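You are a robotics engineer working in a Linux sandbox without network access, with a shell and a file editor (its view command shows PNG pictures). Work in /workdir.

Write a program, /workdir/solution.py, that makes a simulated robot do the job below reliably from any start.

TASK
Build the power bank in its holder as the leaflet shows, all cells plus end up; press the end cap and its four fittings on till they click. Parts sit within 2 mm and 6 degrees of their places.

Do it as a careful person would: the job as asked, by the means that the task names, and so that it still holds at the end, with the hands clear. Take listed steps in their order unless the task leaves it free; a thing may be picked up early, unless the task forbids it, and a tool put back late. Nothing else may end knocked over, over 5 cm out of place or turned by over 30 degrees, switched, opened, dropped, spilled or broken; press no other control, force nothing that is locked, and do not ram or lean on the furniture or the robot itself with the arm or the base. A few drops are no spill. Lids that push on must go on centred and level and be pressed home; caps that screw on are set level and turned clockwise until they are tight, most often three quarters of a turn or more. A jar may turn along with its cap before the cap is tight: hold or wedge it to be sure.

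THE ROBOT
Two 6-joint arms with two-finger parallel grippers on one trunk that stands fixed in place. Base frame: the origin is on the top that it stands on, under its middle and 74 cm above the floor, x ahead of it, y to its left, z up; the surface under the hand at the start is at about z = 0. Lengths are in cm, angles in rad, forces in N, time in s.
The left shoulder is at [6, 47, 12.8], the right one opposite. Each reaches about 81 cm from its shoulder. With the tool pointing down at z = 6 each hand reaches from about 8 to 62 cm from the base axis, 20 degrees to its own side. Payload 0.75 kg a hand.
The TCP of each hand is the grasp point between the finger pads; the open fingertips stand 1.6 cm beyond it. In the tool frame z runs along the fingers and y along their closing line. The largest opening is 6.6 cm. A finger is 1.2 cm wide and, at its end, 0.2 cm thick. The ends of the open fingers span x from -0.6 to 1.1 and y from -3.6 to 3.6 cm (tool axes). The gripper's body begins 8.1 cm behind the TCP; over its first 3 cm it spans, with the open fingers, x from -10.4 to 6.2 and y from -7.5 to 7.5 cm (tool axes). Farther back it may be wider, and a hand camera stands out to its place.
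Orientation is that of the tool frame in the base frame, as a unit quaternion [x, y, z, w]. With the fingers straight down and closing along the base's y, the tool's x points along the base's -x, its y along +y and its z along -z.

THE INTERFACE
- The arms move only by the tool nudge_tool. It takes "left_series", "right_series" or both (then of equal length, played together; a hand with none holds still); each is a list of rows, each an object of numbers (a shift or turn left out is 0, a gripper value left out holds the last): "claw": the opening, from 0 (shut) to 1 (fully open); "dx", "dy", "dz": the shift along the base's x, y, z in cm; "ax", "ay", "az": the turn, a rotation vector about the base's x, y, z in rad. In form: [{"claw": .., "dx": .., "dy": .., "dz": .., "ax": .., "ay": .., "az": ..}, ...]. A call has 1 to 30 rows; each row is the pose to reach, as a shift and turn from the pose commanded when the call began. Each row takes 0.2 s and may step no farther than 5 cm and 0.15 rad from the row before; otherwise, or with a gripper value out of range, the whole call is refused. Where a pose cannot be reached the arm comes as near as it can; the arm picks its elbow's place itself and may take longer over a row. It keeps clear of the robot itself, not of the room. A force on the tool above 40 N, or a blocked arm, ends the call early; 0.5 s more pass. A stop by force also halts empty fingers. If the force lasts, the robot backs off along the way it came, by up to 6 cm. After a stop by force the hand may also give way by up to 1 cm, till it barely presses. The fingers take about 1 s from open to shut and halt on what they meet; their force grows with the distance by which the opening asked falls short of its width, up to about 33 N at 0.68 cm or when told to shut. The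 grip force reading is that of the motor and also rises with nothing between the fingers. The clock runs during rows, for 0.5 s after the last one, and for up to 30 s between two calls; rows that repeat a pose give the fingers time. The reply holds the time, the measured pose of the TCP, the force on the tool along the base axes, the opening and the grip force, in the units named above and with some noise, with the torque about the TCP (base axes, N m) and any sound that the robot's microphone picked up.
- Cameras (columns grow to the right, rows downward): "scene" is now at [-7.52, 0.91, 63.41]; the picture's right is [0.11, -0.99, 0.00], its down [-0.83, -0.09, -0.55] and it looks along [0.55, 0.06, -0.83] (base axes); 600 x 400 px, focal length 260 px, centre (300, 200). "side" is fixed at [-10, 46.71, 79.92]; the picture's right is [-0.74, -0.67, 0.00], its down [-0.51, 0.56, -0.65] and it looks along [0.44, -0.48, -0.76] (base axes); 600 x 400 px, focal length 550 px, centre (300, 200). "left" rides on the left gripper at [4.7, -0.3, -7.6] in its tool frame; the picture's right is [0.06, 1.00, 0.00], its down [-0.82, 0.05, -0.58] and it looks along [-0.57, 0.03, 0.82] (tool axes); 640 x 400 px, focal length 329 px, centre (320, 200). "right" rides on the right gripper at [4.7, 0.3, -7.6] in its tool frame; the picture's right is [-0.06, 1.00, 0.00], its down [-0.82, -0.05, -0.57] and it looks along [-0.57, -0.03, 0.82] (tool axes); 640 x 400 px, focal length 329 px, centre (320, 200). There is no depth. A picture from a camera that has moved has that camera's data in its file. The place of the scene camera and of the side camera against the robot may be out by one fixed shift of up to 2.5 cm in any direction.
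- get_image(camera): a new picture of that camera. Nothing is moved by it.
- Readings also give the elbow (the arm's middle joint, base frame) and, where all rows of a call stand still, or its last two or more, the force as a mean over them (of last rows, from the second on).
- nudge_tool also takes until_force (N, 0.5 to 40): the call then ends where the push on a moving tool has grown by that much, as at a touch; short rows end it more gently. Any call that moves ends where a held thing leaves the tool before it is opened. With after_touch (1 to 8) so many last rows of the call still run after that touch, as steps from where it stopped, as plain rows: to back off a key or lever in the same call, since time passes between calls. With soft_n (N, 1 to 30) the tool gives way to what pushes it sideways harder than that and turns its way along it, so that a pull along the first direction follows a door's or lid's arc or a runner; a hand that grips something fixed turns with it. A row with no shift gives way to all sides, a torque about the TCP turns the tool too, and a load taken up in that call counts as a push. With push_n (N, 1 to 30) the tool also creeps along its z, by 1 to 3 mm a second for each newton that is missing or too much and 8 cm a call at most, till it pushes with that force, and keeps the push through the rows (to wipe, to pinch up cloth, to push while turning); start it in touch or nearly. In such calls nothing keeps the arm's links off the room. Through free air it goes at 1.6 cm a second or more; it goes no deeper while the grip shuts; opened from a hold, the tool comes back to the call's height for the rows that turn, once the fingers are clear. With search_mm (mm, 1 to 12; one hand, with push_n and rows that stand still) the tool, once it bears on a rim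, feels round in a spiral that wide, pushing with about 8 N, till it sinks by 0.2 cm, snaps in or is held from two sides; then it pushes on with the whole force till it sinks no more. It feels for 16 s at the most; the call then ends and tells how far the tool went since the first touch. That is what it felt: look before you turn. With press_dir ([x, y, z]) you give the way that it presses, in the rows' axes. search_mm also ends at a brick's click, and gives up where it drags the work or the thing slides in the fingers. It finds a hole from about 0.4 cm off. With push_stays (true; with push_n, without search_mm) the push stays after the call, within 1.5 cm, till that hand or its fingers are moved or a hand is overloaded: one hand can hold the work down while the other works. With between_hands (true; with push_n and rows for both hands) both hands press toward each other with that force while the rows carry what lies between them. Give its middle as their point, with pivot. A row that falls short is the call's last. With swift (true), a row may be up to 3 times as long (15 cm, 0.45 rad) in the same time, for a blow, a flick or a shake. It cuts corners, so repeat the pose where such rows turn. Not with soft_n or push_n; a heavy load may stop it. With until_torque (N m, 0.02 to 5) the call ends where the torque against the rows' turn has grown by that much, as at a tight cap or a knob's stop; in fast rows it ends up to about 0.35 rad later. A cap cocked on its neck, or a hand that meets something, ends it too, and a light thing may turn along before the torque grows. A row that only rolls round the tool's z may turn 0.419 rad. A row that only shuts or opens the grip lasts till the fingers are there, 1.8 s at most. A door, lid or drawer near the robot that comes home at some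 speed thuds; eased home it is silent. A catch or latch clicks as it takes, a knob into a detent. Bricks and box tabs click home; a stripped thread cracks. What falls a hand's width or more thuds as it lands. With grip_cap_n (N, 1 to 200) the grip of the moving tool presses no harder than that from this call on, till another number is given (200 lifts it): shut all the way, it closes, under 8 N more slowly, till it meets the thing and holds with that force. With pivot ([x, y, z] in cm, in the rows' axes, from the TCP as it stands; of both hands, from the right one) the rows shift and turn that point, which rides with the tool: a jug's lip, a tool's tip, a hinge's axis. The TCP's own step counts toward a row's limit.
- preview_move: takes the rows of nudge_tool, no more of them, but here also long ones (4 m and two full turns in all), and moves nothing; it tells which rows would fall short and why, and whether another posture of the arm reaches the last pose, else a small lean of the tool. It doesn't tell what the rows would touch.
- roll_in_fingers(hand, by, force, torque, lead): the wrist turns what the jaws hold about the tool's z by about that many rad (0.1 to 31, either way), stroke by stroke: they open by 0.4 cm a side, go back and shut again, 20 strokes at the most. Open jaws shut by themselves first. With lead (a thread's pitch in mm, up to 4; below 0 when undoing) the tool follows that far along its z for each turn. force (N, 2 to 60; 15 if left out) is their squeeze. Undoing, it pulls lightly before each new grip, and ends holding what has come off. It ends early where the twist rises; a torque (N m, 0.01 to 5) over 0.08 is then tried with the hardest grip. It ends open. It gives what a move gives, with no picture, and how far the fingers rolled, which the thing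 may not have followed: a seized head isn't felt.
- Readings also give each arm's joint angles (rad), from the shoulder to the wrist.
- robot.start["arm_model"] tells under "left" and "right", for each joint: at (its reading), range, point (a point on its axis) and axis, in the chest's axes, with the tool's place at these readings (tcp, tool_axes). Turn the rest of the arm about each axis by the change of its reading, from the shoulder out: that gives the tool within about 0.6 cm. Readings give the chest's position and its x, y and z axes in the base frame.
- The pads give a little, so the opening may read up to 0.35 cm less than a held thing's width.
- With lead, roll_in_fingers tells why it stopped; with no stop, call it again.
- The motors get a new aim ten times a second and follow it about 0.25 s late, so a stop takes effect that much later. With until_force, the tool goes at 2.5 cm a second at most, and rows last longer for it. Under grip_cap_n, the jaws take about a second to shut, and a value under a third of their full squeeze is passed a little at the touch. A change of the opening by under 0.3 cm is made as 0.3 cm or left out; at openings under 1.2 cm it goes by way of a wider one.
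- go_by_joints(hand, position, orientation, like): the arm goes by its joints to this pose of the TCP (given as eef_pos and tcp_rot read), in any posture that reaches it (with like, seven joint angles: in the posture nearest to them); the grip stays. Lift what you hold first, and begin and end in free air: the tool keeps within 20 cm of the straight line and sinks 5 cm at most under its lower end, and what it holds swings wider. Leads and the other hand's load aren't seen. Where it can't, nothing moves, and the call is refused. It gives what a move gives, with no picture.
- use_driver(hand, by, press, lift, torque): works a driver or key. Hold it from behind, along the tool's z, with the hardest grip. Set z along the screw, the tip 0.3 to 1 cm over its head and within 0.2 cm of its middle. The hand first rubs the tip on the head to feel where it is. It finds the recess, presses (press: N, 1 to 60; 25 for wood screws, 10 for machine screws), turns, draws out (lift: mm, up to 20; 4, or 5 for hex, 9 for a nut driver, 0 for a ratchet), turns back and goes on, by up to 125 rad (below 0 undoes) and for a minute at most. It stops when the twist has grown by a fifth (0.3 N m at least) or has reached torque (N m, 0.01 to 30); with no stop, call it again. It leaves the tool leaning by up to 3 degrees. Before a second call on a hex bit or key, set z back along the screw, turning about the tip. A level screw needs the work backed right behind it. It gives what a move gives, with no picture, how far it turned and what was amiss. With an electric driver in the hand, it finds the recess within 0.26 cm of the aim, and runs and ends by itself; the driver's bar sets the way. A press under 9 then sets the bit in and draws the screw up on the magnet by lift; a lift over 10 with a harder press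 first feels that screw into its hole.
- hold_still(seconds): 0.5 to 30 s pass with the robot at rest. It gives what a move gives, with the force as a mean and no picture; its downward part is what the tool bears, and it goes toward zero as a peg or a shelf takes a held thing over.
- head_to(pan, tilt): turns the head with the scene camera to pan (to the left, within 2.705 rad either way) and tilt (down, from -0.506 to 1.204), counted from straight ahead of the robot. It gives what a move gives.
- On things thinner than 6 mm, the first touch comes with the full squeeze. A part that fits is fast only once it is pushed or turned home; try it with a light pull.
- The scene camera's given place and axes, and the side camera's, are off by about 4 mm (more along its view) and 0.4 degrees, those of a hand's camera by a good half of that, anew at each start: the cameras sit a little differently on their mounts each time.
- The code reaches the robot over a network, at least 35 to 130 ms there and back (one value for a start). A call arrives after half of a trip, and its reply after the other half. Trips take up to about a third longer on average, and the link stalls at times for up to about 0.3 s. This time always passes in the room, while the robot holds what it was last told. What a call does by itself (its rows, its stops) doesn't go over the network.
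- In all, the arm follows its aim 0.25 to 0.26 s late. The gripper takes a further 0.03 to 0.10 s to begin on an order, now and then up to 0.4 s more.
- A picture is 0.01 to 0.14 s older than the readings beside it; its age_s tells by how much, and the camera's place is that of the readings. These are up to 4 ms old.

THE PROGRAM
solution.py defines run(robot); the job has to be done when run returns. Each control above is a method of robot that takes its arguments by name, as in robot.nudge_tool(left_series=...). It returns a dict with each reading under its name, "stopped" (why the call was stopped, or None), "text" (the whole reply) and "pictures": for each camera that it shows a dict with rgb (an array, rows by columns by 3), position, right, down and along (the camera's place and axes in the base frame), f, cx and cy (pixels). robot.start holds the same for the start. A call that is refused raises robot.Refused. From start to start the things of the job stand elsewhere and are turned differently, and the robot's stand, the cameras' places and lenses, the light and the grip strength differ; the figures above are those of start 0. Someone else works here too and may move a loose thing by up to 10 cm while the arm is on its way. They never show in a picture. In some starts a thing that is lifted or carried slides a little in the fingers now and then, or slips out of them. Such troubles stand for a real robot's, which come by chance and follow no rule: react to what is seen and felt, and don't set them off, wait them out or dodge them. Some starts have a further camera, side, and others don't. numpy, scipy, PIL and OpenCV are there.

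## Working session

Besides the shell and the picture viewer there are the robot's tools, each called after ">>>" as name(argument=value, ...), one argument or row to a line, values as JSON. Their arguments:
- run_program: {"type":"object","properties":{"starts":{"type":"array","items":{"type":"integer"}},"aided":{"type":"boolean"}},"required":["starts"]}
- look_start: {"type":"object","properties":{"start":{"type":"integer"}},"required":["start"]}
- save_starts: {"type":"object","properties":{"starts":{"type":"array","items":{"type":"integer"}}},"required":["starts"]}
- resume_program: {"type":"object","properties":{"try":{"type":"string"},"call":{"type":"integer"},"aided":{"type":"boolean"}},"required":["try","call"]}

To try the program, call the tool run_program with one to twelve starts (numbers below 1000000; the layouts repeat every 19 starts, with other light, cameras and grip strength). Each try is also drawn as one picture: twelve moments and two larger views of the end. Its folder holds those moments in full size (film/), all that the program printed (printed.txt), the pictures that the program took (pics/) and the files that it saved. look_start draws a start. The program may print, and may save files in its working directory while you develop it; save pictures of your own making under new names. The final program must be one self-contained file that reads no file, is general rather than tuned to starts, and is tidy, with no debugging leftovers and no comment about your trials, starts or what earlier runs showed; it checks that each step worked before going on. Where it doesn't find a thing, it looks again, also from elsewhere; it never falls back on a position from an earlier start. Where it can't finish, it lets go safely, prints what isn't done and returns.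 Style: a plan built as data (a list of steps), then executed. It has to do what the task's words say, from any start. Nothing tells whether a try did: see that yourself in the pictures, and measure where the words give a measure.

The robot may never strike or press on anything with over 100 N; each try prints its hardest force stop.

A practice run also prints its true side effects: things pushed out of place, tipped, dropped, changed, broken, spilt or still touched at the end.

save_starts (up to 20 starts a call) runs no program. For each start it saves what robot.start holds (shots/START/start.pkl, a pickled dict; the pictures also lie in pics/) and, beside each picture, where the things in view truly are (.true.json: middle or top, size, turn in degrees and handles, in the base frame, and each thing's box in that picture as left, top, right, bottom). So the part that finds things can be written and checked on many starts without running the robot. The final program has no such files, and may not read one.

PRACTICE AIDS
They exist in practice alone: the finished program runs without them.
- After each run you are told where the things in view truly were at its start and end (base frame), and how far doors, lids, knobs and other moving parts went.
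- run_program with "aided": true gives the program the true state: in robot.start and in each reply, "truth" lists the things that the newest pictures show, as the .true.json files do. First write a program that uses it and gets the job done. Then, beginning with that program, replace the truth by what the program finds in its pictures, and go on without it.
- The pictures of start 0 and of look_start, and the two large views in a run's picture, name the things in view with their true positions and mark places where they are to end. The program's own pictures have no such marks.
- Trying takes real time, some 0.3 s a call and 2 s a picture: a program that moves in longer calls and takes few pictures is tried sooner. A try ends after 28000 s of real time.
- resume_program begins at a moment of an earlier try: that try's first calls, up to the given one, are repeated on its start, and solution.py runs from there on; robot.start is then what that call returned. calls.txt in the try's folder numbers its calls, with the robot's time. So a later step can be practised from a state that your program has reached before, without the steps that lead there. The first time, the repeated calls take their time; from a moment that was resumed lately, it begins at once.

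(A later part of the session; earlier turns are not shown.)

```bash
cd /workdir && wc -l src/*.py && cat src/80_skills.py
```

```text
   116 src/10_geom.py
   112 src/20_solid.py
   157 src/30_parts.py
   259 src/40_fit.py
    49 src/45_hand.py
   234 src/50_arm.py
   102 src/55_space.py
   172 src/60_bench.py
   349 src/70_find.py
   465 src/80_skills.py
    25 src/90_plan.py
    14 src/95_run.py
  2054 total
# ---------------------------------------------------------------- picking and placing

PAD = np.array([0.42, 0.0, 1.1])  # where the fingers bear on a thing, in the tool's frame
TIPS = Fingers.RIM[1:3]
LOOKS = (-3.5, 2.5, 9.0), (-2.5, -2.0, 6.5)  # where a thing lies in the tool's frame while it is looked at
SECOND_LOOKS = (-7.0, -3.5, 7.0), (0.0, 3.0, 7.0)
# how far beside its measured place a part is aimed at each attempt
MISSES = 0.06 * np.array([(0, 0), (0, 0), (0, 0), (1, 0), (-1, 0), (0, 1), (0, -1),
                          (2, 0), (-2, 0), (1, 1.5), (-1, -1.5), (1, -1.5), (-1, 1.5)])


def grasp(tip, heading, lean):
    """The tool's pose in the frame of an upright part that it grips with the fingertips at that height."""
    rot = tool_pose((0, 0, 0), heading, lean)
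    tips, pad = apply(rot, TIPS), apply(rot, PAD)
    return pose((-pad[0], -pad[1], tip - tips[:, 2].min())) @ rot


def upright(T):
    """The tool's pose T with its fingers pointing nearly straight down."""
    heading = np.arctan2(-T[0, 1], T[1, 1])
    lean = np.arcsin(T[:2, 2] @ (np.cos(heading), np.sin(heading)))
    return tool_pose(T[:3, 3], heading, np.clip(lean, -6 * DEG, 26 * DEG))


def pinches(thing, righting):
    """How a thing can be gripped as it lies: the closing line and the point in its own frame, and a penalty."""
    kind, up = thing.kind, thing.T[2, :3]
    height, rolls = min(kind.tip + 0.4, kind.size[2] - 0.2), [0]
    points = [(x * (kind.size[0] / 2 - 1), 0, height) for x in ((0, 1, -1, 0.5, -0.5) if kind.size[0] > 10 else [0])]
    if kind is CELL and up[2] < -0.7:
        points = [(0, 0, kind.size[2] - height)]
    elif kind is CELL and up[2] < 0.7:
        points, rolls = [(0, 0, z) for z in ((height, 5.9, 4.0) if righting else (3.25, 0.7, 5.8))], (0, 20, -20)
    if kind.turns or abs(up[2]) > 0.95:
        axes = [(spin(EZ, angle * DEG)[:3, 0], 0) for angle in range(0, 360, 90 if kind.turns else 45)]
    else:
        axes = [(apply(spin(EZ, roll * DEG), np.cross(EZ, up) * sign), abs(roll) / 8)
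                for roll, sign in product(rolls, (1, -1))]
    if max(kind.size) < 2.1 and not righting:
        axes += [(thing.T[:2, :3].T @ way, 3) for way in disc(1, n=12)]
    for (axis, penalty), point in product(axes, points):
        if abs(unit(axis) @ up) < 0.36 and np.ptp(kind.corners @ unit(axis)) < 5:
            yield unit(axis), point, penalty + 2 * (point != points[0])


def rests_after(thing, axis, point, righting):
    """How a thing that is gripped so may be put down: as it lies or, `righting`, upright.  One that is upside down
    is first laid on its side or, if it is long, held by an end and left to topple over onto the spot."""
    resting = thing.kind.resting
    if not righting:
        return [resting(pose(rot=thing.T[:3, :3])) if thing.kind.tumbles else thing.levelled()]
    if thing.T[2, 2] > -0.35:
        return [np.eye(4)]
    if thing.kind.size[0] < 10:
        return [resting(spin(axis, sign * np.pi / 2)) for sign in (1, -1)]
    return [shift(x=-0.8 * point[0]) @ resting(spin(EY, -75 * DEG * np.sign(point[0])))] * (abs(point[0]) > 4)


@dataclass
class Move:
    """How a thing is carried: `hold` is the tool's pose in the thing's frame, `turn` the thing's pose in that of
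    its goal, `span` its width between the fingers and `gap` how much wider they open."""
    arm: Arm
    thing: Thing
    hold: np.ndarray
    turn: np.ndarray
    span: float
    gap: float = 1.4

    def tool_for(self, goal):
        return goal @ self.turn @ inv(self.arm.grip)


class Builder(Finder):
    """Carries out the steps.  The more `tries` of a step have failed, the more its choices are left to chance;
    an arm that has `balked` in it is chosen less."""

    def __init__(self, robot, wanted):
        super().__init__(robot, wanted)
        self.move, self.tries, self.balked, self.chance = None, 0, [], np.random.default_rng(0)

    def support(self, step):
        return [thing for kind in step.on for thing in self.all(kind) if thing.built]

    def goal(self, step):
        return self.support(step)[0].T @ shift(*step.at)

    def rate(self, move):
        """How good a way to pick the thing up this is; sets the gap of the fingers."""
        arm, T = move.arm, move.thing.T @ move.hold
        q = arm.chain.posture(T)
        if q is None or arm.chain.posture(raised(T, 3.5)) is None:
            return -np.inf
        scores = {}
        for gap in (1.4, 0.7):
            space = room(arm, q, move.span + gap, self.others(move.thing, *self.all(MAT)))
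            scores[gap] = min(space, 0.8) * 3 + gap if space > -0.12 else -np.inf
        move.gap = max(scores, key=scores.get)
        comfort = 3 * min(q[2], 0.9) - 0.5 * abs(q[5] + 0.3) - 2 * max(q[4] - 1.9, 0)
        chance = self.chance.normal() * 0.3 * max(self.tries - 1, 0)
        return scores[move.gap] + comfort - move.span - 1.5 * self.balked.count(arm) + chance

    def placing_moves(self, thing, goal):
        """The ways to bring an upright thing to the goal, each with a bonus for how well it suits the goal."""
        kind = thing.kind
        tip = max(kind.tip, 0.06) if thing.pos[2] < 0.65 else kind.tip + 0.13 * self.over_holder(thing)
        for arm, (rank, lean) in product(self.arms, enumerate(kind.leans)):
            away = 0.0 if goal[:3, 0] @ (goal[:3, 3] - arm.chain.shoulder) > 0 else np.pi
            at_goal = goal @ grasp(tip, away, lean * DEG)
            q = arm.chain.posture(raised(at_goal, 4.5))
            if q is not None and all(arm.chain.posture(raised(at_goal, up)) is not None for up in (0, kind.lift)):
                for angle in np.arange(kind.turns or 12) * 2 * np.pi / (kind.turns or 12):
                    move = Move(arm, thing, grasp(tip, away + angle, lean * DEG), spin(EZ, -angle), kind.size[1])
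                    yield move, 4 * min(q[2], 0.9) - 0.4 * rank

    def shifting_moves(self, thing, righting):
        """The ways to put a thing elsewhere, each with a bonus for a steep hand."""
        kind = thing.kind
        for axis, point, penalty in pinches(thing, righting):
            span, across = np.ptp(kind.corners @ axis), thing.T[:3, :3] @ axis
            roll = spin(unit(np.cross(across, EZ)), np.arcsin(across[2]))
            tips = np.vstack([TIPS + side * (span / 2 + 0.7) * EY for side in (1, -1)])
            for rest, lean in product(rests_after(thing, axis, point, righting), range(-60, 61, 15)):
                rot = roll @ tool_pose((0, 0, 0), np.arctan2(-across[0], across[1]), lean * DEG)
                hold = inv(thing.T) @ facing(rot, apply(thing.T, point), PAD)
                steepness = [-(T @ hold)[2, 2] for T in (thing.T, rest)]
                if min(steepness) > 0.45:
                    lows = [apply(T @ hold, tips)[:, 2].min() - apply(T, kind.corners)[:, 2].min()
                            for T in (thing.T, rest)]
                    hold = hold @ shift(z=min(0, *[(low - 0.08) / steep for low, steep in zip(lows, steepness)]))
                    for arm in self.arms:
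                        yield Move(arm, thing, hold, rest, span), 6 * min(steepness) - penalty

    def ranked(self, moves):
        """Those of the moves that can be made, the best first."""
        rated = [(self.rate(move) + bonus, move) for move, bonus in moves]
        return [move for score, move in sorted(rated, key=lambda pair: -pair[0]) if score > -np.inf]

    def leads_on(self, thing, T, goal):
        """Whether the thing could be taken on toward the goal from pose T, and from a little to either side."""
        before, able, stands = thing.T, True, tilt_of(T) < 0.3
        for side in (-1.5, 1.5):
            thing.T = shift(y=side) @ T
            moves = self.placing_moves(thing, goal) if stands else self.shifting_moves(thing, True)
            able = able and any(self.rate(move) > -np.inf and (stands or list(islice(self.spots(move, goal), 1)))
                                for move, _ in moves)
        thing.T = before
        return able

    def spots(self, move, goal):
        """Free places on the bare table where the hand can set the thing down, the handiest for the goal first."""
        arm, thing, hold = move.arm, move.thing, move.turn @ move.hold
        radius = np.hypot(*apply(move.turn, thing.kind.corners)[:, :2].T).max()
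        points = lattice(np.arange(2, 50, 3.0), np.arange(-39, 46, 3.0), [0], 0)[:, :3]
        points = points[in_work_area(points) & (points[:, 0] > radius - 2)]
        for other in self.others(thing):
            points = points[other.distance(points) > radius + {MAT: 1.5, HOLDER: 10}.get(other.kind, 5)]
        reach = {a: np.hypot(*(points - a.chain.shoulder)[:, :2].T) for a in self.arms}
        onward = [reach[way.arm] for way, _ in self.placing_moves(thing, goal)] or [reach[arm]]
        cost = np.linalg.norm(points - thing.pos, axis=1) + 2 * np.abs(reach[arm] - 36)
        cost += 6 * np.maximum(np.min(onward, axis=0) - 52, 0)
        for point, angle in product(points[np.argsort(cost)][:25], (0, -45, 45, -90, 90, -135, 135, 180)):
            spot = flat(*point, arm.bearing(point) - np.arctan2(-hold[0, 1], hold[1, 1]) + angle * DEG)
            q = arm.chain.posture(spot @ hold)
            if (q is not None and arm.chain.usable(q, 0.2) and arm.chain.posture(raised(spot @ hold, 5)) is not None
                    and room(arm, q, arm.full, self.others(thing), table=False) > 1.5
                    and room(arm, q, move.span, []) > -0.12):
                yield spot

    def rearrange(self, thing, goal):
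        """Sets the thing down on a free spot from where it can be taken on.  Tells whether there was a way to."""
        if thing.kind is CELL and abs(thing.T[2, 2]) < 0.7:
            self.look_at_end(thing)
        for righting, choosy in ((True, True), (True, False), (False, True))[::1 + (tilt_of(thing.T) < 0.3)]:
            for move in self.ranked(self.shifting_moves(thing, righting))[:10]:
                for spot in self.spots(move, goal):
                    if not choosy or self.leads_on(thing, spot @ move.turn, goal):
                        self.pick(move)
                        self.set_down(move, spot)
                        return True
        return False

    def set_down(self, move, goal):
        """Lowers the held thing onto the table at `goal` and lets go."""
        arm = move.arm
        self.travel(arm, raised(move.tool_for(goal), 2.5))
        heights = (1.7, 1.1, 0.6) if self.check_grip(arm, arm.view()) else (2.2,)
        T, foot = move.tool_for(goal), apply(arm.grip @ inv(move.turn), (0, 0, 0))
        self.lower(arm, T, foot, heights, 1.0, 0.3, 0)
        arm.send([(0, 0, self.sink(arm, T, foot, 0, patience=1)[1], 0, 0, 0)])
        move.thing.T = flat(*apply(arm.T, foot)[:2], 0, yaw_of(goal)) @ move.turn
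        self.release(move, 1.6)
        if move.thing.middle[2] > 4.5:
            raise Trouble('the %s has been left to topple' % move.thing.kind.name, move.thing)

    @staticmethod
    def lower(arm, T, point, heights, across, along, radius):
        """Comes down in steps to the last height over T, and starts anew until all that lies within `radius` of
        the point is off by less than `across` sideways and `along` in height."""
        for attempt in range(5):
            if attempt:
                arm.follow(arm.line(raised(T, heights[0] + 0.9), 0.6))
                arm.follow(arm.line(raised(T, heights[0] + 0.4), 0.6))
            error = arm.error(T, point)
            if -error[2] < heights[0] - 1:
                raise NoWay('the %s hand does not rise' % arm.side)
            for k, height in enumerate(heights):
                askew = max(abs(error[5]) * radius / 0.02, np.linalg.norm(error[3:]) / (0.55 * DEG)) > 1
                turning = k == 0 or askew and k < len(heights) - 1
                error = arm.steer(raised(T, height), point, turning, 1 if k < 2 else 0.7)
            if max((np.hypot(*error[:2]) + radius * abs(error[5])) / across, abs(error[2]) / along) < 1 + 0.2 * attempt:
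                return

    @staticmethod
    def sink(arm, T, point, depth, patience=2):
        """Goes down toward T till the point gets no lower.  Returns how high over T it rests, and how far the
        aim has gone on beyond that."""
        error, stalls, owed = arm.error(T, point), 0, 0.0
        height = -error[2]
        while stalls < patience and height > -0.35:
            guided = not stalls and 0.9 < height < depth - 0.6
            stride = 0.5 if guided else 0.2
            askew = guided and height > 2 and np.linalg.norm(error[3:]) > 0.8 * DEG
            error = arm.steer(raised(T, height - stride), point, askew, 0.5)
            height -= stride + error[2]
            stalls, owed = (stalls + 1, owed - error[2]) if -error[2] > 0.7 * stride else (0, max(-error[2], 0))
        return height, owed

    def pick(self, move):
        """Measures the thing on the way down to it, grips it, lifts it and sees that it is held."""
        self.move, arm, thing, views = move, move.arm, move.thing, []
        gone = Trouble('the %s is not where it was' % thing.kind.name, thing)
        for seen_at, slides in zip(LOOKS, ((25, 8), (0,))):
            before, T, fits = thing.T, thing.T @ move.hold, []
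            views.append(self.look_at(arm, upright(T), apply(T, PAD), seen_at))
            for slide in slides:
                thing.T = before
                fits.append((self.locate(views, [thing], (0.5, 0.5, 0.1), (1, 1, 6), slide), thing.T))
            agreement, thing.T = max(fits, key=lambda fit: fit[0])
            if agreement < 0.5:
                raise gone
        agreement = self.settle(views, thing, 0.2)
        tumbled = thing.kind.tumbles or thing.kind in self.fallen and tilt_of(thing.T) > 1
        if tumbled and agreement < 0.8 and self.reconsider(views, thing, agreement):
            raise Trouble('the %s lies otherwise than it seemed' % thing.kind.name)
        if agreement < (0.75 if thing.kind.tumbles and self.tries < 2 else 0.5):
            raise gone
        T = thing.T @ move.hold
        self.travel(arm, raised(T, 3.4), move.span + move.gap, rest=0)
        arm.follow(arm.line(raised(T, 2.3), 0.6), rest=1)
        views.append(arm.view())
        self.locate(views, [thing], (0.3, 0.3, 0.06), (0.5, 0.5, 3))
        if Edges(views[-1], thing, self.things).agreement() < 0.4:
            raise gone
        axis = thing.T[:3, 2]
        if thing.kind is CELL and self.read_poles(thing, views) and thing.T[:3, 2] @ axis < 0:
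            raise Trouble('the cell is the other way round')
        if thing.kind is GAUGE and axis[2] > 0.9 and reads_backward(views[-1], thing):
            thing.T = thing.T @ spin(EZ, np.pi)
            raise Trouble('the gauge is the other way round')
        self.lower(arm, thing.T @ move.hold, PAD, (1.7, 1.0, 0.45, 0), 0.16, 0.05 + 0.04 * thing.kind.size[2], 1.0)
        arm.relax()
        arm.jaws(0)
        if not -0.55 < arm.width - move.span < (0 if self.over_holder(thing) else 0.25):
            self.release(move, move.gap)
            raise Trouble('the fingers missed the %s' % thing.kind.name, None if self.over_holder(thing) else thing)
        grip = inv(arm.T) @ thing.T
        grip[1, 3] -= apply(grip, apply(move.hold, PAD) * (1, 0, 1))[1]
        arm.held, arm.grip, arm.settled = thing, grip, grip
        arm.follow(arm.line(raised(arm.T, thing.kind.lift if self.over_holder(thing) else 4.0), 0.8), rest=2)
        self.watch_grip(arm)

    def watch_grip(self, arm):
        """A picture, in which the held thing has been measured."""
        view = arm.view()
        if not self.check_grip(arm, view):
            raise Trouble('the %s has slipped in the fingers' % arm.held.kind.name, arm.held)
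        return view

    def check_grip(self, arm, view):
        """Measures how the thing sits in the fingers.  One picture tells little about its range, so it is taken to
        sit as before or to have slid mostly downward.  Tells whether the thing was found there."""
        thing, about, camera = arm.held, arm.T @ pose(PAD), view.T
        before, ray = arm.T @ arm.settled, unit(apply(about, (0, 0, 0)) - view.pos)
        unsure = spread(0, 0) + block_diag(np.outer(ray, ray) * (0.4 / thing.kind.size[0]) ** 2, np.zeros((3, 3)))

        def fit(T, cm, deg):
            thing.T, slide = T, Free([thing], T @ inv(before) @ about, spread(cm, (0.4, deg, 0.4)))
            slide.x = log6(inv(about) @ slide.about)
            edges = refine([(view, thing)], [slide, Free([view], pose(view.pos), unsure)], self.things, (6, 4, 3, 2))
            agreement, view.T = edges[0].agreement(), camera
            return agreement, thing.T, slide.x[:3]

        agreement, T, slid = fit(before, (0.05, 0.02, 0.07), 2.5)
        if np.linalg.norm(slid) > 0.08:
            agreement, T, _ = fit(T, (0.08, 0.02, 0.3) if slid[2] > 0 else (0.12, 0.02, 0.07), 3)
        if agreement < 0.75:
            thing.T = before
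            xs, zs, tilts = np.arange(-1.05, 1.1, 0.15), np.arange(-0.3, 1.7, 0.15), np.arange(-20, 21, 2) * DEG
            poses = motions(about, xs, 0, zs, 0, tilts, 0) @ before
            likely = best_few(Edges(view, thing, self.things), poses, 2.5, 5)
            fits = [fit(guess, (0.12, 0.02, 0.4), 5) for guess in likely]
            fits = [(agreement + 0.08, T, slid), *[found for found in fits if found[2][2] > -0.35]]
            agreement, T, _ = max(fits, key=lambda found: found[0])
        if agreement < 0.5 or arm.width < 0.3:
            thing.T = before
            return False
        thing.T, arm.grip = T, inv(arm.T) @ T
        if np.linalg.norm(apply(T, thing.outline()) - apply(before, thing.outline()), axis=1).max() > 0.2:
            arm.settled = arm.grip
        return True

    @staticmethod
    def correct_range(arm, lower):
        """Takes the held thing to be that much lower than it was thought, on the same line of sight."""
        ray = arm.held.middle - apply(arm.T, arm.mount[:3, 3])
        arm.held.T = pose(ray * lower / -ray[2]) @ arm.held.T
        arm.grip = arm.settled = inv(arm.T) @ arm.held.T

    def aim(self, move, step):
        """Measures the held thing against its place from both sides and from right above.  Returns the tool's goal."""
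        arm, support, views = move.arm, self.support(step), []
        top = max(t.pos[2] + t.kind.size[2] for t in self.things if t.built)
        clear = max(top - self.goal(step)[2, 3] + 1.2, step.depth + 2.0)
        aside = 3.2 + 0.025 * step.kind.size[0] * step.kind.size[2]

        def measure():
            self.track(views, self.watch_grip(arm), support, (0.1, 0.1, 0.04), (0.05, 0.05, 0.4))

        for back, side in ((4.0, aside), (2.0, -aside)):
            T = move.tool_for(self.goal(step))
            options = [raised(pose(unit(T[:3, 0] * (1, 1, 0)) * (back + more) + T[:3, 1] * side * part) @ T, clear)
                       for more, part in ((0, 1), (2, 1), (2, 0.6))]
            load = apply(arm.grip, arm.held.outline())
            T = next((T for T in options if self.fits(arm, T, arm.width, load=load) > 0.8), None)
            if T is not None:
                self.travel(arm, T)
                measure()
        T = move.tool_for(self.goal(step) @ shift(x=step.beside))
        self.travel(arm, raised(T, clear), rest=0)
        arm.follow(arm.line(raised(T, step.depth + 2.0), 0.7), rest=1)
        measure()
        if not views:
            raise Trouble('the place for the %s cannot be seen' % step.kind.name)
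        return move.tool_for(self.goal(step))

    def insert(self, move, step):
        """Brings the held thing down to its seat, again and again if it lands on the rim.  A part that clicks is
        pressed home, unless the fingertips would be propped on the rim before that."""
        arm, kind = move.arm, step.kind
        radius, small = kind.size[0] / 2 if kind.turns else 0, kind.size[0] < 3
        for miss in MISSES:
            T = pose(self.goal(step)[:3, :2] @ miss) @ self.aim(move, step)
            foot, arm.clicked = arm.grip[:3, 3], False
            self.lower(arm, raised(T, step.depth), foot, (1.4, 1.0, 0.7, 0.45, 0.2), 0.06, 0.25, radius)
            height, owed = self.sink(arm, T, foot, step.depth)
            propped = step.depth - apply(inv(arm.grip), TIPS)[:, 2].min() if small else 0
            if step.click and height < 0.78 * step.depth and propped < 0.02:
                arm.press()
            arm.send([(0, 0, owed, 0, 0, 0)])
            seated = max(min(0.6 * step.depth, 2.5 * step.play), min(propped + 0.1, 0.8 * step.depth))
            if arm.clicked or height < seated:
                return
            if small and abs(height - step.depth) < 0.5:
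                self.correct_range(arm, 0.7 * (height - step.depth + 0.03))
            arm.follow(arm.line(raised(T, step.depth + 2.2), 0.6))
        raise Trouble('the %s does not go in' % kind.name)

    def push_home(self, move, step):
        """Presses with the fingertips on top of a part that sits in its place."""
        arm, size = move.arm, step.kind.size
        heading = np.arctan2(-move.hold[0, 1], move.hold[1, 1])
        T = move.thing.T @ grasp(size[2] - 0.1, heading, 0)
        if arm.chain.posture(raised(T, 2.5)) is None:
            T = move.thing.T @ grasp(size[2] - 0.1, heading, np.arccos(-move.hold[2, 2]))
        self.travel(arm, raised(T, 2.5), max(size[1] - 1.2, 0))
        self.lower(arm, T, PAD, (1.6, 1.1, 0.6), 0.12, 0.25, 0)
        owed = self.sink(arm, T, PAD, 0)[1]
        arm.press()
        arm.send([(0, 0, owed, 0, 0, 0)])
        arm.follow(arm.line(raised(T, 3.0), 0.8))

    @staticmethod
    def release(move, gap):
        arm = move.arm
        arm.held = None
        arm.jaws(move.span + gap)
        arm.follow(arm.line(raised(arm.T, 3.0), 0.8))

    def inspect(self, move, step):
        """Looks whether the thing sits at its place, in doubt from further sides.  One that has yet to click may
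        stand proud of it."""
        thing, support, views = move.thing, self.support(step), []
        for count, seen_at in enumerate(LOOKS + SECOND_LOOKS, 1):
            thing.T = self.goal(step) @ move.turn
            T = thing.T @ move.hold
            view = self.look_at(move.arm, T, apply(T, PAD), seen_at)
            self.track(views, view, [thing, *support], 0.1, (0.05, 0.05, 0.4))
            if count < len(LOOKS):
                continue
            agreement = self.locate(views or [view], [thing], 0.2, 3)
            self.locate(views or [view], support, 0.05, (0.05, 0.05, 0.3))
            goal = self.goal(step) @ move.turn
            off = thing.middle - apply(goal, (0, 0, thing.kind.size[2] / 2))
            off = np.linalg.norm(off - EZ * np.clip(off[2], -0.1, 0.5 * step.depth * step.click))
            askew = np.linalg.norm(log6(inv(goal) @ thing.T)[3:] / (7, 3.5, 3.5)) / DEG
            amiss = max(off / step.play, askew)
            if agreement > 0.55 and amiss < min(1 + 0.2 * self.tries, 1.4) or step.click and move.arm.clicked:
                thing.T = goal
                return
        thing.T = thing.T if agreement > 0.55 else goal
        raise Trouble('the %s does not sit right' % thing.kind.name)

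    def fetch(self, step):
        """Picks up a part for the step, after standing one up or bringing it nearer if need be.  One that lies
        amiss at the goal goes first."""
        loose, goal = [thing for thing in self.all(step.kind) if not thing.built], self.goal(step)
        loose = [thing for thing in loose if np.linalg.norm(thing.middle[:2] - goal[:2, 3]) < 3] or loose
        for _ in range(5):
            for move in self.ranked(way for t in loose if tilt_of(t.T) < 0.3 for way in self.placing_moves(t, goal)):
                self.pick(move)
                return move
            if not any(self.rearrange(thing, goal) for thing in sorted(loose, key=lambda thing: -thing.T[2, 2])):
                break
        raise Trouble('there is no way to grip the %s' % step.kind.name)

    def empty_hands(self):
        """Puts down whatever is still in the fingers."""
        for arm in self.arms:
            if arm.held and arm.width > 0.3:
                arm.follow(arm.line(raised(arm.T, 3.0), 0.8))
                spots = list(islice(self.spots(self.move, self.one(BASE).T), max(4 * self.tries - 3, 1)))
                if not spots:
                    raise Trouble('there is no room to put the %s down' % arm.held.kind.name)
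                self.set_down(self.move, spots[-1])
            arm.held = None

    def do(self, step):
        """Carries out one step of the plan, and tries again when it goes wrong.  Tells whether a click that was
        due has been heard."""
        lost, self.balked = [], []
        for self.tries in range(8):
            try:
                self.empty_hands()
                places = [np.r_[thing.middle[:2], 1.0] for thing in lost]
                self.things, lost = self.others(*lost), []
                self.search(places)
                move = self.fetch(step)
                self.insert(move, step)
                self.release(move, 0.8)
                self.inspect(move, step)
                for _ in range(3):
                    if step.click and not move.arm.clicked:
                        self.push_home(move, step)
                        self.inspect(move, step)
                move.thing.T, move.thing.built = self.goal(step), True
                return move.arm.clicked or not step.click
            except Trouble as trouble:
                print('%s; trying again' % trouble)
                self.balked += [self.move.arm] if isinstance(trouble, NoWay) and self.move else []
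                dropped = [arm.held for arm in self.arms if arm.width <= 0.3]
                lost = [thing for thing in self.things if thing in (*lost, trouble.lost, *dropped)]
                self.fallen |= {thing.kind for thing in dropped if thing}
        raise Trouble('too many tries have failed')
```

```bash
cd /workdir && cat src/55_space.py && cat src/90_plan.py src/95_run.py
```

```text
# ---------------------------------------------------------------- keeping clear

def lattice(xs, ys, zs, radius):
    """Balls (x, y, z, radius) on a grid."""
    points = np.stack(np.meshgrid(xs, ys, zs), -1).reshape(-1, 3)
    return np.c_[points, np.full(len(points), radius)]


def finger_balls():
    balls = []
    for z in (1.4, 0.8, 0.1, -0.7, -1.6, -2.5, -3.5, -5.0, -6.5):
        part = min((1.46 - z) / 5, 1.2)
        xs, ys = np.linspace(-0.11 - 1.8 * part, 0.94 + 0.9 * part, 3), (0.5 * part + 0.1, 2.6 * part + 0.2)
        balls.append(lattice(xs, ys, [z], 0.1 + 0.35 * part))
    return np.vstack(balls)


BENCH_END = 61.0  # a wall may stand that far to either side
FINGER = finger_balls()
PALM = np.vstack([lattice((-2, 0, 2), np.linspace(-6.8, 6.8, 9), [-8.8], 1.4),
                  lattice((3.5, 5.3), (-1, 1), [-8.2], 1.6),
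                  lattice((-9.6, -7, -4.5), (-1.5, 1.5), (-11.3, -13.5), 1.6),
                  lattice([0], [0], (-12, -15, -18, -21), 4.5)])
POLE = [Thing(Kind('foot of the pole', (10.6, 10.6, 7.6), [Slab(disc(4.7), 0, 5, 'grey')], turns=0), np.eye(4)),
        Thing(Kind('pole', (7.2, 7.2, 70), [], turns=0), spin(EY, -5 * DEG))]


def room(arm, q, width, obstacles, load=None, table=True):
    """How far the arm in posture q, with the points `load` in its tool frame, stays from all that is around."""
    T, _, joints = arm.chain.bent(q)
    finger = FINGER + (0, width / 2, 0, 0)
    balls = np.vstack([finger, finger * (1, -1, 1, 1), PALM] + ([] if load is None else [np.c_[load, load[:, 0] * 0]]))
    points = np.vstack([apply(T, balls[:, :3]), np.linspace(joints[2], joints[4], 7)])
    radii = np.r_[balls[:, 3], np.full(7, 4.0)]
    least = min((points[:, 2] - radii).min() if table else 5.0, BENCH_END - (np.abs(points[:, 1]) + radii).max())
    for thing in obstacles:
        near = np.linalg.norm(points - thing.middle, axis=1) - radii < np.linalg.norm(thing.kind.size) / 2 + least
        if near.any():
            least = min(least, (thing.distance(points[near]) - radii[near]).min())
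    return least


def lifted(arm, q, height):
    """Posture q with the arm swung up, at the shoulder while that leans forward, till the tool is that high."""
    q = q.copy()
    while arm.chain.tool(q)[2, 3] < height and q[2] > 0.4:
        q[1 if q[1] > -0.1 else 2] -= 0.02
        q[4] += 0.02 * (q[4] < 2.05)
    return q


def detour(arm, goal, free):
    """A way to the posture `goal`, found by growing a tree from each end toward random postures; or None."""
    def grow(tree, target):
        branch = min(tree, key=lambda vias: np.linalg.norm((vias[-1] - target) * (3, 3, 2, 1, 1, 0.6)))
        steps = arm.arc(branch[-1], target)
        clear = list(takewhile(free, steps))
        tree.append(branch + clear[-1:])
        return tree[-1], len(clear) == len(steps)

    chance, trees = np.random.default_rng(0), [[[arm.q]], [[goal]]]
    for order in (1, -1) * 150:
        first, second = trees[::order]
        target = arm.q + (goal - arm.q) * chance.random() + chance.normal(size=6) * (0.3, 0.3, 0.4, 0.3, 0.4, 0.8)
        one = grow(first, target)[0]
        other, met = grow(second, one[-1])
        if met:
            vias, path = (one + other[-2::-1])[::order], []
            while len(vias) > 1:
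                far = next((k for k in range(len(vias) - 1, 1, -1) if all(map(free, arm.arc(vias[0], vias[k])))), 1)
                path, vias = path + arm.arc(vias[0], vias[far]) + [vias[far]], vias[far:]
            return path
    return None


def route(arm, goal, width, obstacles):
    """The lowest of some plain ways to the posture `goal` that keeps clear, else a detour, else None."""
    load = apply(arm.grip, arm.held.outline()) if arm.held else None
    ends = np.array([room(arm, q, width, obstacles, load) for q in (arm.q, goal)])
    tips = np.array([arm.chain.tool(q)[:3, 3] for q in (arm.q, goal)])

    def free(q, margin=0.9, plumb=True, climb=0.8):
        """Whether there is that margin, or nearly as much room as at an end close by, and the hand has climbed."""
        tip = arm.chain.tool(q)[:3, 3]
        away = np.linalg.norm((tips - tip) * (1, 1, not plumb), axis=1)
        return (arm.chain.usable(q, 0) and tip[2] > min(11, *(tips[:, 2] + climb * away - 0.5)) * (climb > 0)
                and room(arm, q, width, obstacles, load) >= min(margin, *(ends - 0.15 + 0.1 * margin * away)))

    for margin, plumb in ((1.5, 0), (1.5, 3), (0.7, 0), (0.7, 3), (0.7, 7)):
        up, down = ([q] + (arm.line(raised(arm.chain.tool(q), plumb), q=q) if plumb else []) for q in (arm.q, goal))
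        for height, drawn_in in ((0, 0), (11, 0), (14, 0), (18, 0), (23, 0), (18, 0.4), (25, 0.4), (25, -0.4)):
            vias = [lifted(arm, q, height) for q in (up[-1], down[-1])]
            if drawn_in:
                vias.insert(1, lifted(arm, sum(vias) / 2 + np.array([0, -0.7, 1, 0, -0.3, 0]) * drawn_in, height))
            path = list(up)
            for q in vias + down[-1:]:
                if np.abs(q - path[-1]).max() > 1e-6:
                    path += arm.arc(path[-1], q)
            path = path[1:] + down[-2::-1] or [goal]
            if all(free(q, margin, plumb, 0) for q in path):
                return path
    return detour(arm, goal, free)
# ---------------------------------------------------------------- the plan

@dataclass
class Step:
    """A part goes to `at` in the frame of the first of the parts `on`, guided over the last `depth` of its way down.
    It comes down `beside` that place while a neighbour is in the way, and may end off by `play`."""
    kind: Kind
    on: tuple
    at: tuple
    depth: float
    click: bool = False
    beside: float = 0.0
    play: float = 0.18


PLAN = [*[Step(CELL, (BASE,), (x, 0, 0.4), 2.0, beside=-0.4, play=0.35) for x in BORES[::-1]],
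        Step(SPACER, (BASE, CELL), (0, 0, 6.25), 0.7, play=0.22),
        Step(STRIP, (SPACER,), (0, 0, 0.84), 0.55),
        Step(BOARD, (SPACER, STRIP), (0, 0, 1.1), 0.3),
        Step(GAUGE, (BOARD,), (WINDOW, 0, 0.16), 0.25, play=0.13),
        Step(SLEEVE, (SPACER, BOARD, GAUGE), (0, 0, -5.0), 6.4, play=0.25),
        Step(CAP, (SLEEVE,), (0, 0, 6.95), 0.4, True),
        Step(RED, (CAP,), (BUTTON, 0, 0.47), 0.55, True),
        Step(YELLOW, (CAP,), (LENS, 0, 0.47), 0.55, True),
        *[Step(COVER, (CAP,), (x, 0, 0.47), 0.55, True) for x in PORTS]]
def run(robot):
    builder, done = Builder(robot, Counter(step.kind for step in PLAN)), 0
    try:
        builder.find_fixtures()
        for step in PLAN:
            if not builder.do(step):
                print('The %s sits in its place, but it has not been heard to click.' % step.kind.name)
            done += 1
        print('The power bank is built.')
    except (Trouble, robot.Refused) as trouble:
        print('Stopped: %s.  Not done: %s.' % (trouble, ', '.join(step.kind.name for step in PLAN[done:])))
    for finish in (builder.empty_hands, *[partial(builder.park, arm) for arm in builder.arms]):
        with suppress(Trouble, robot.Refused):
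            finish()
```

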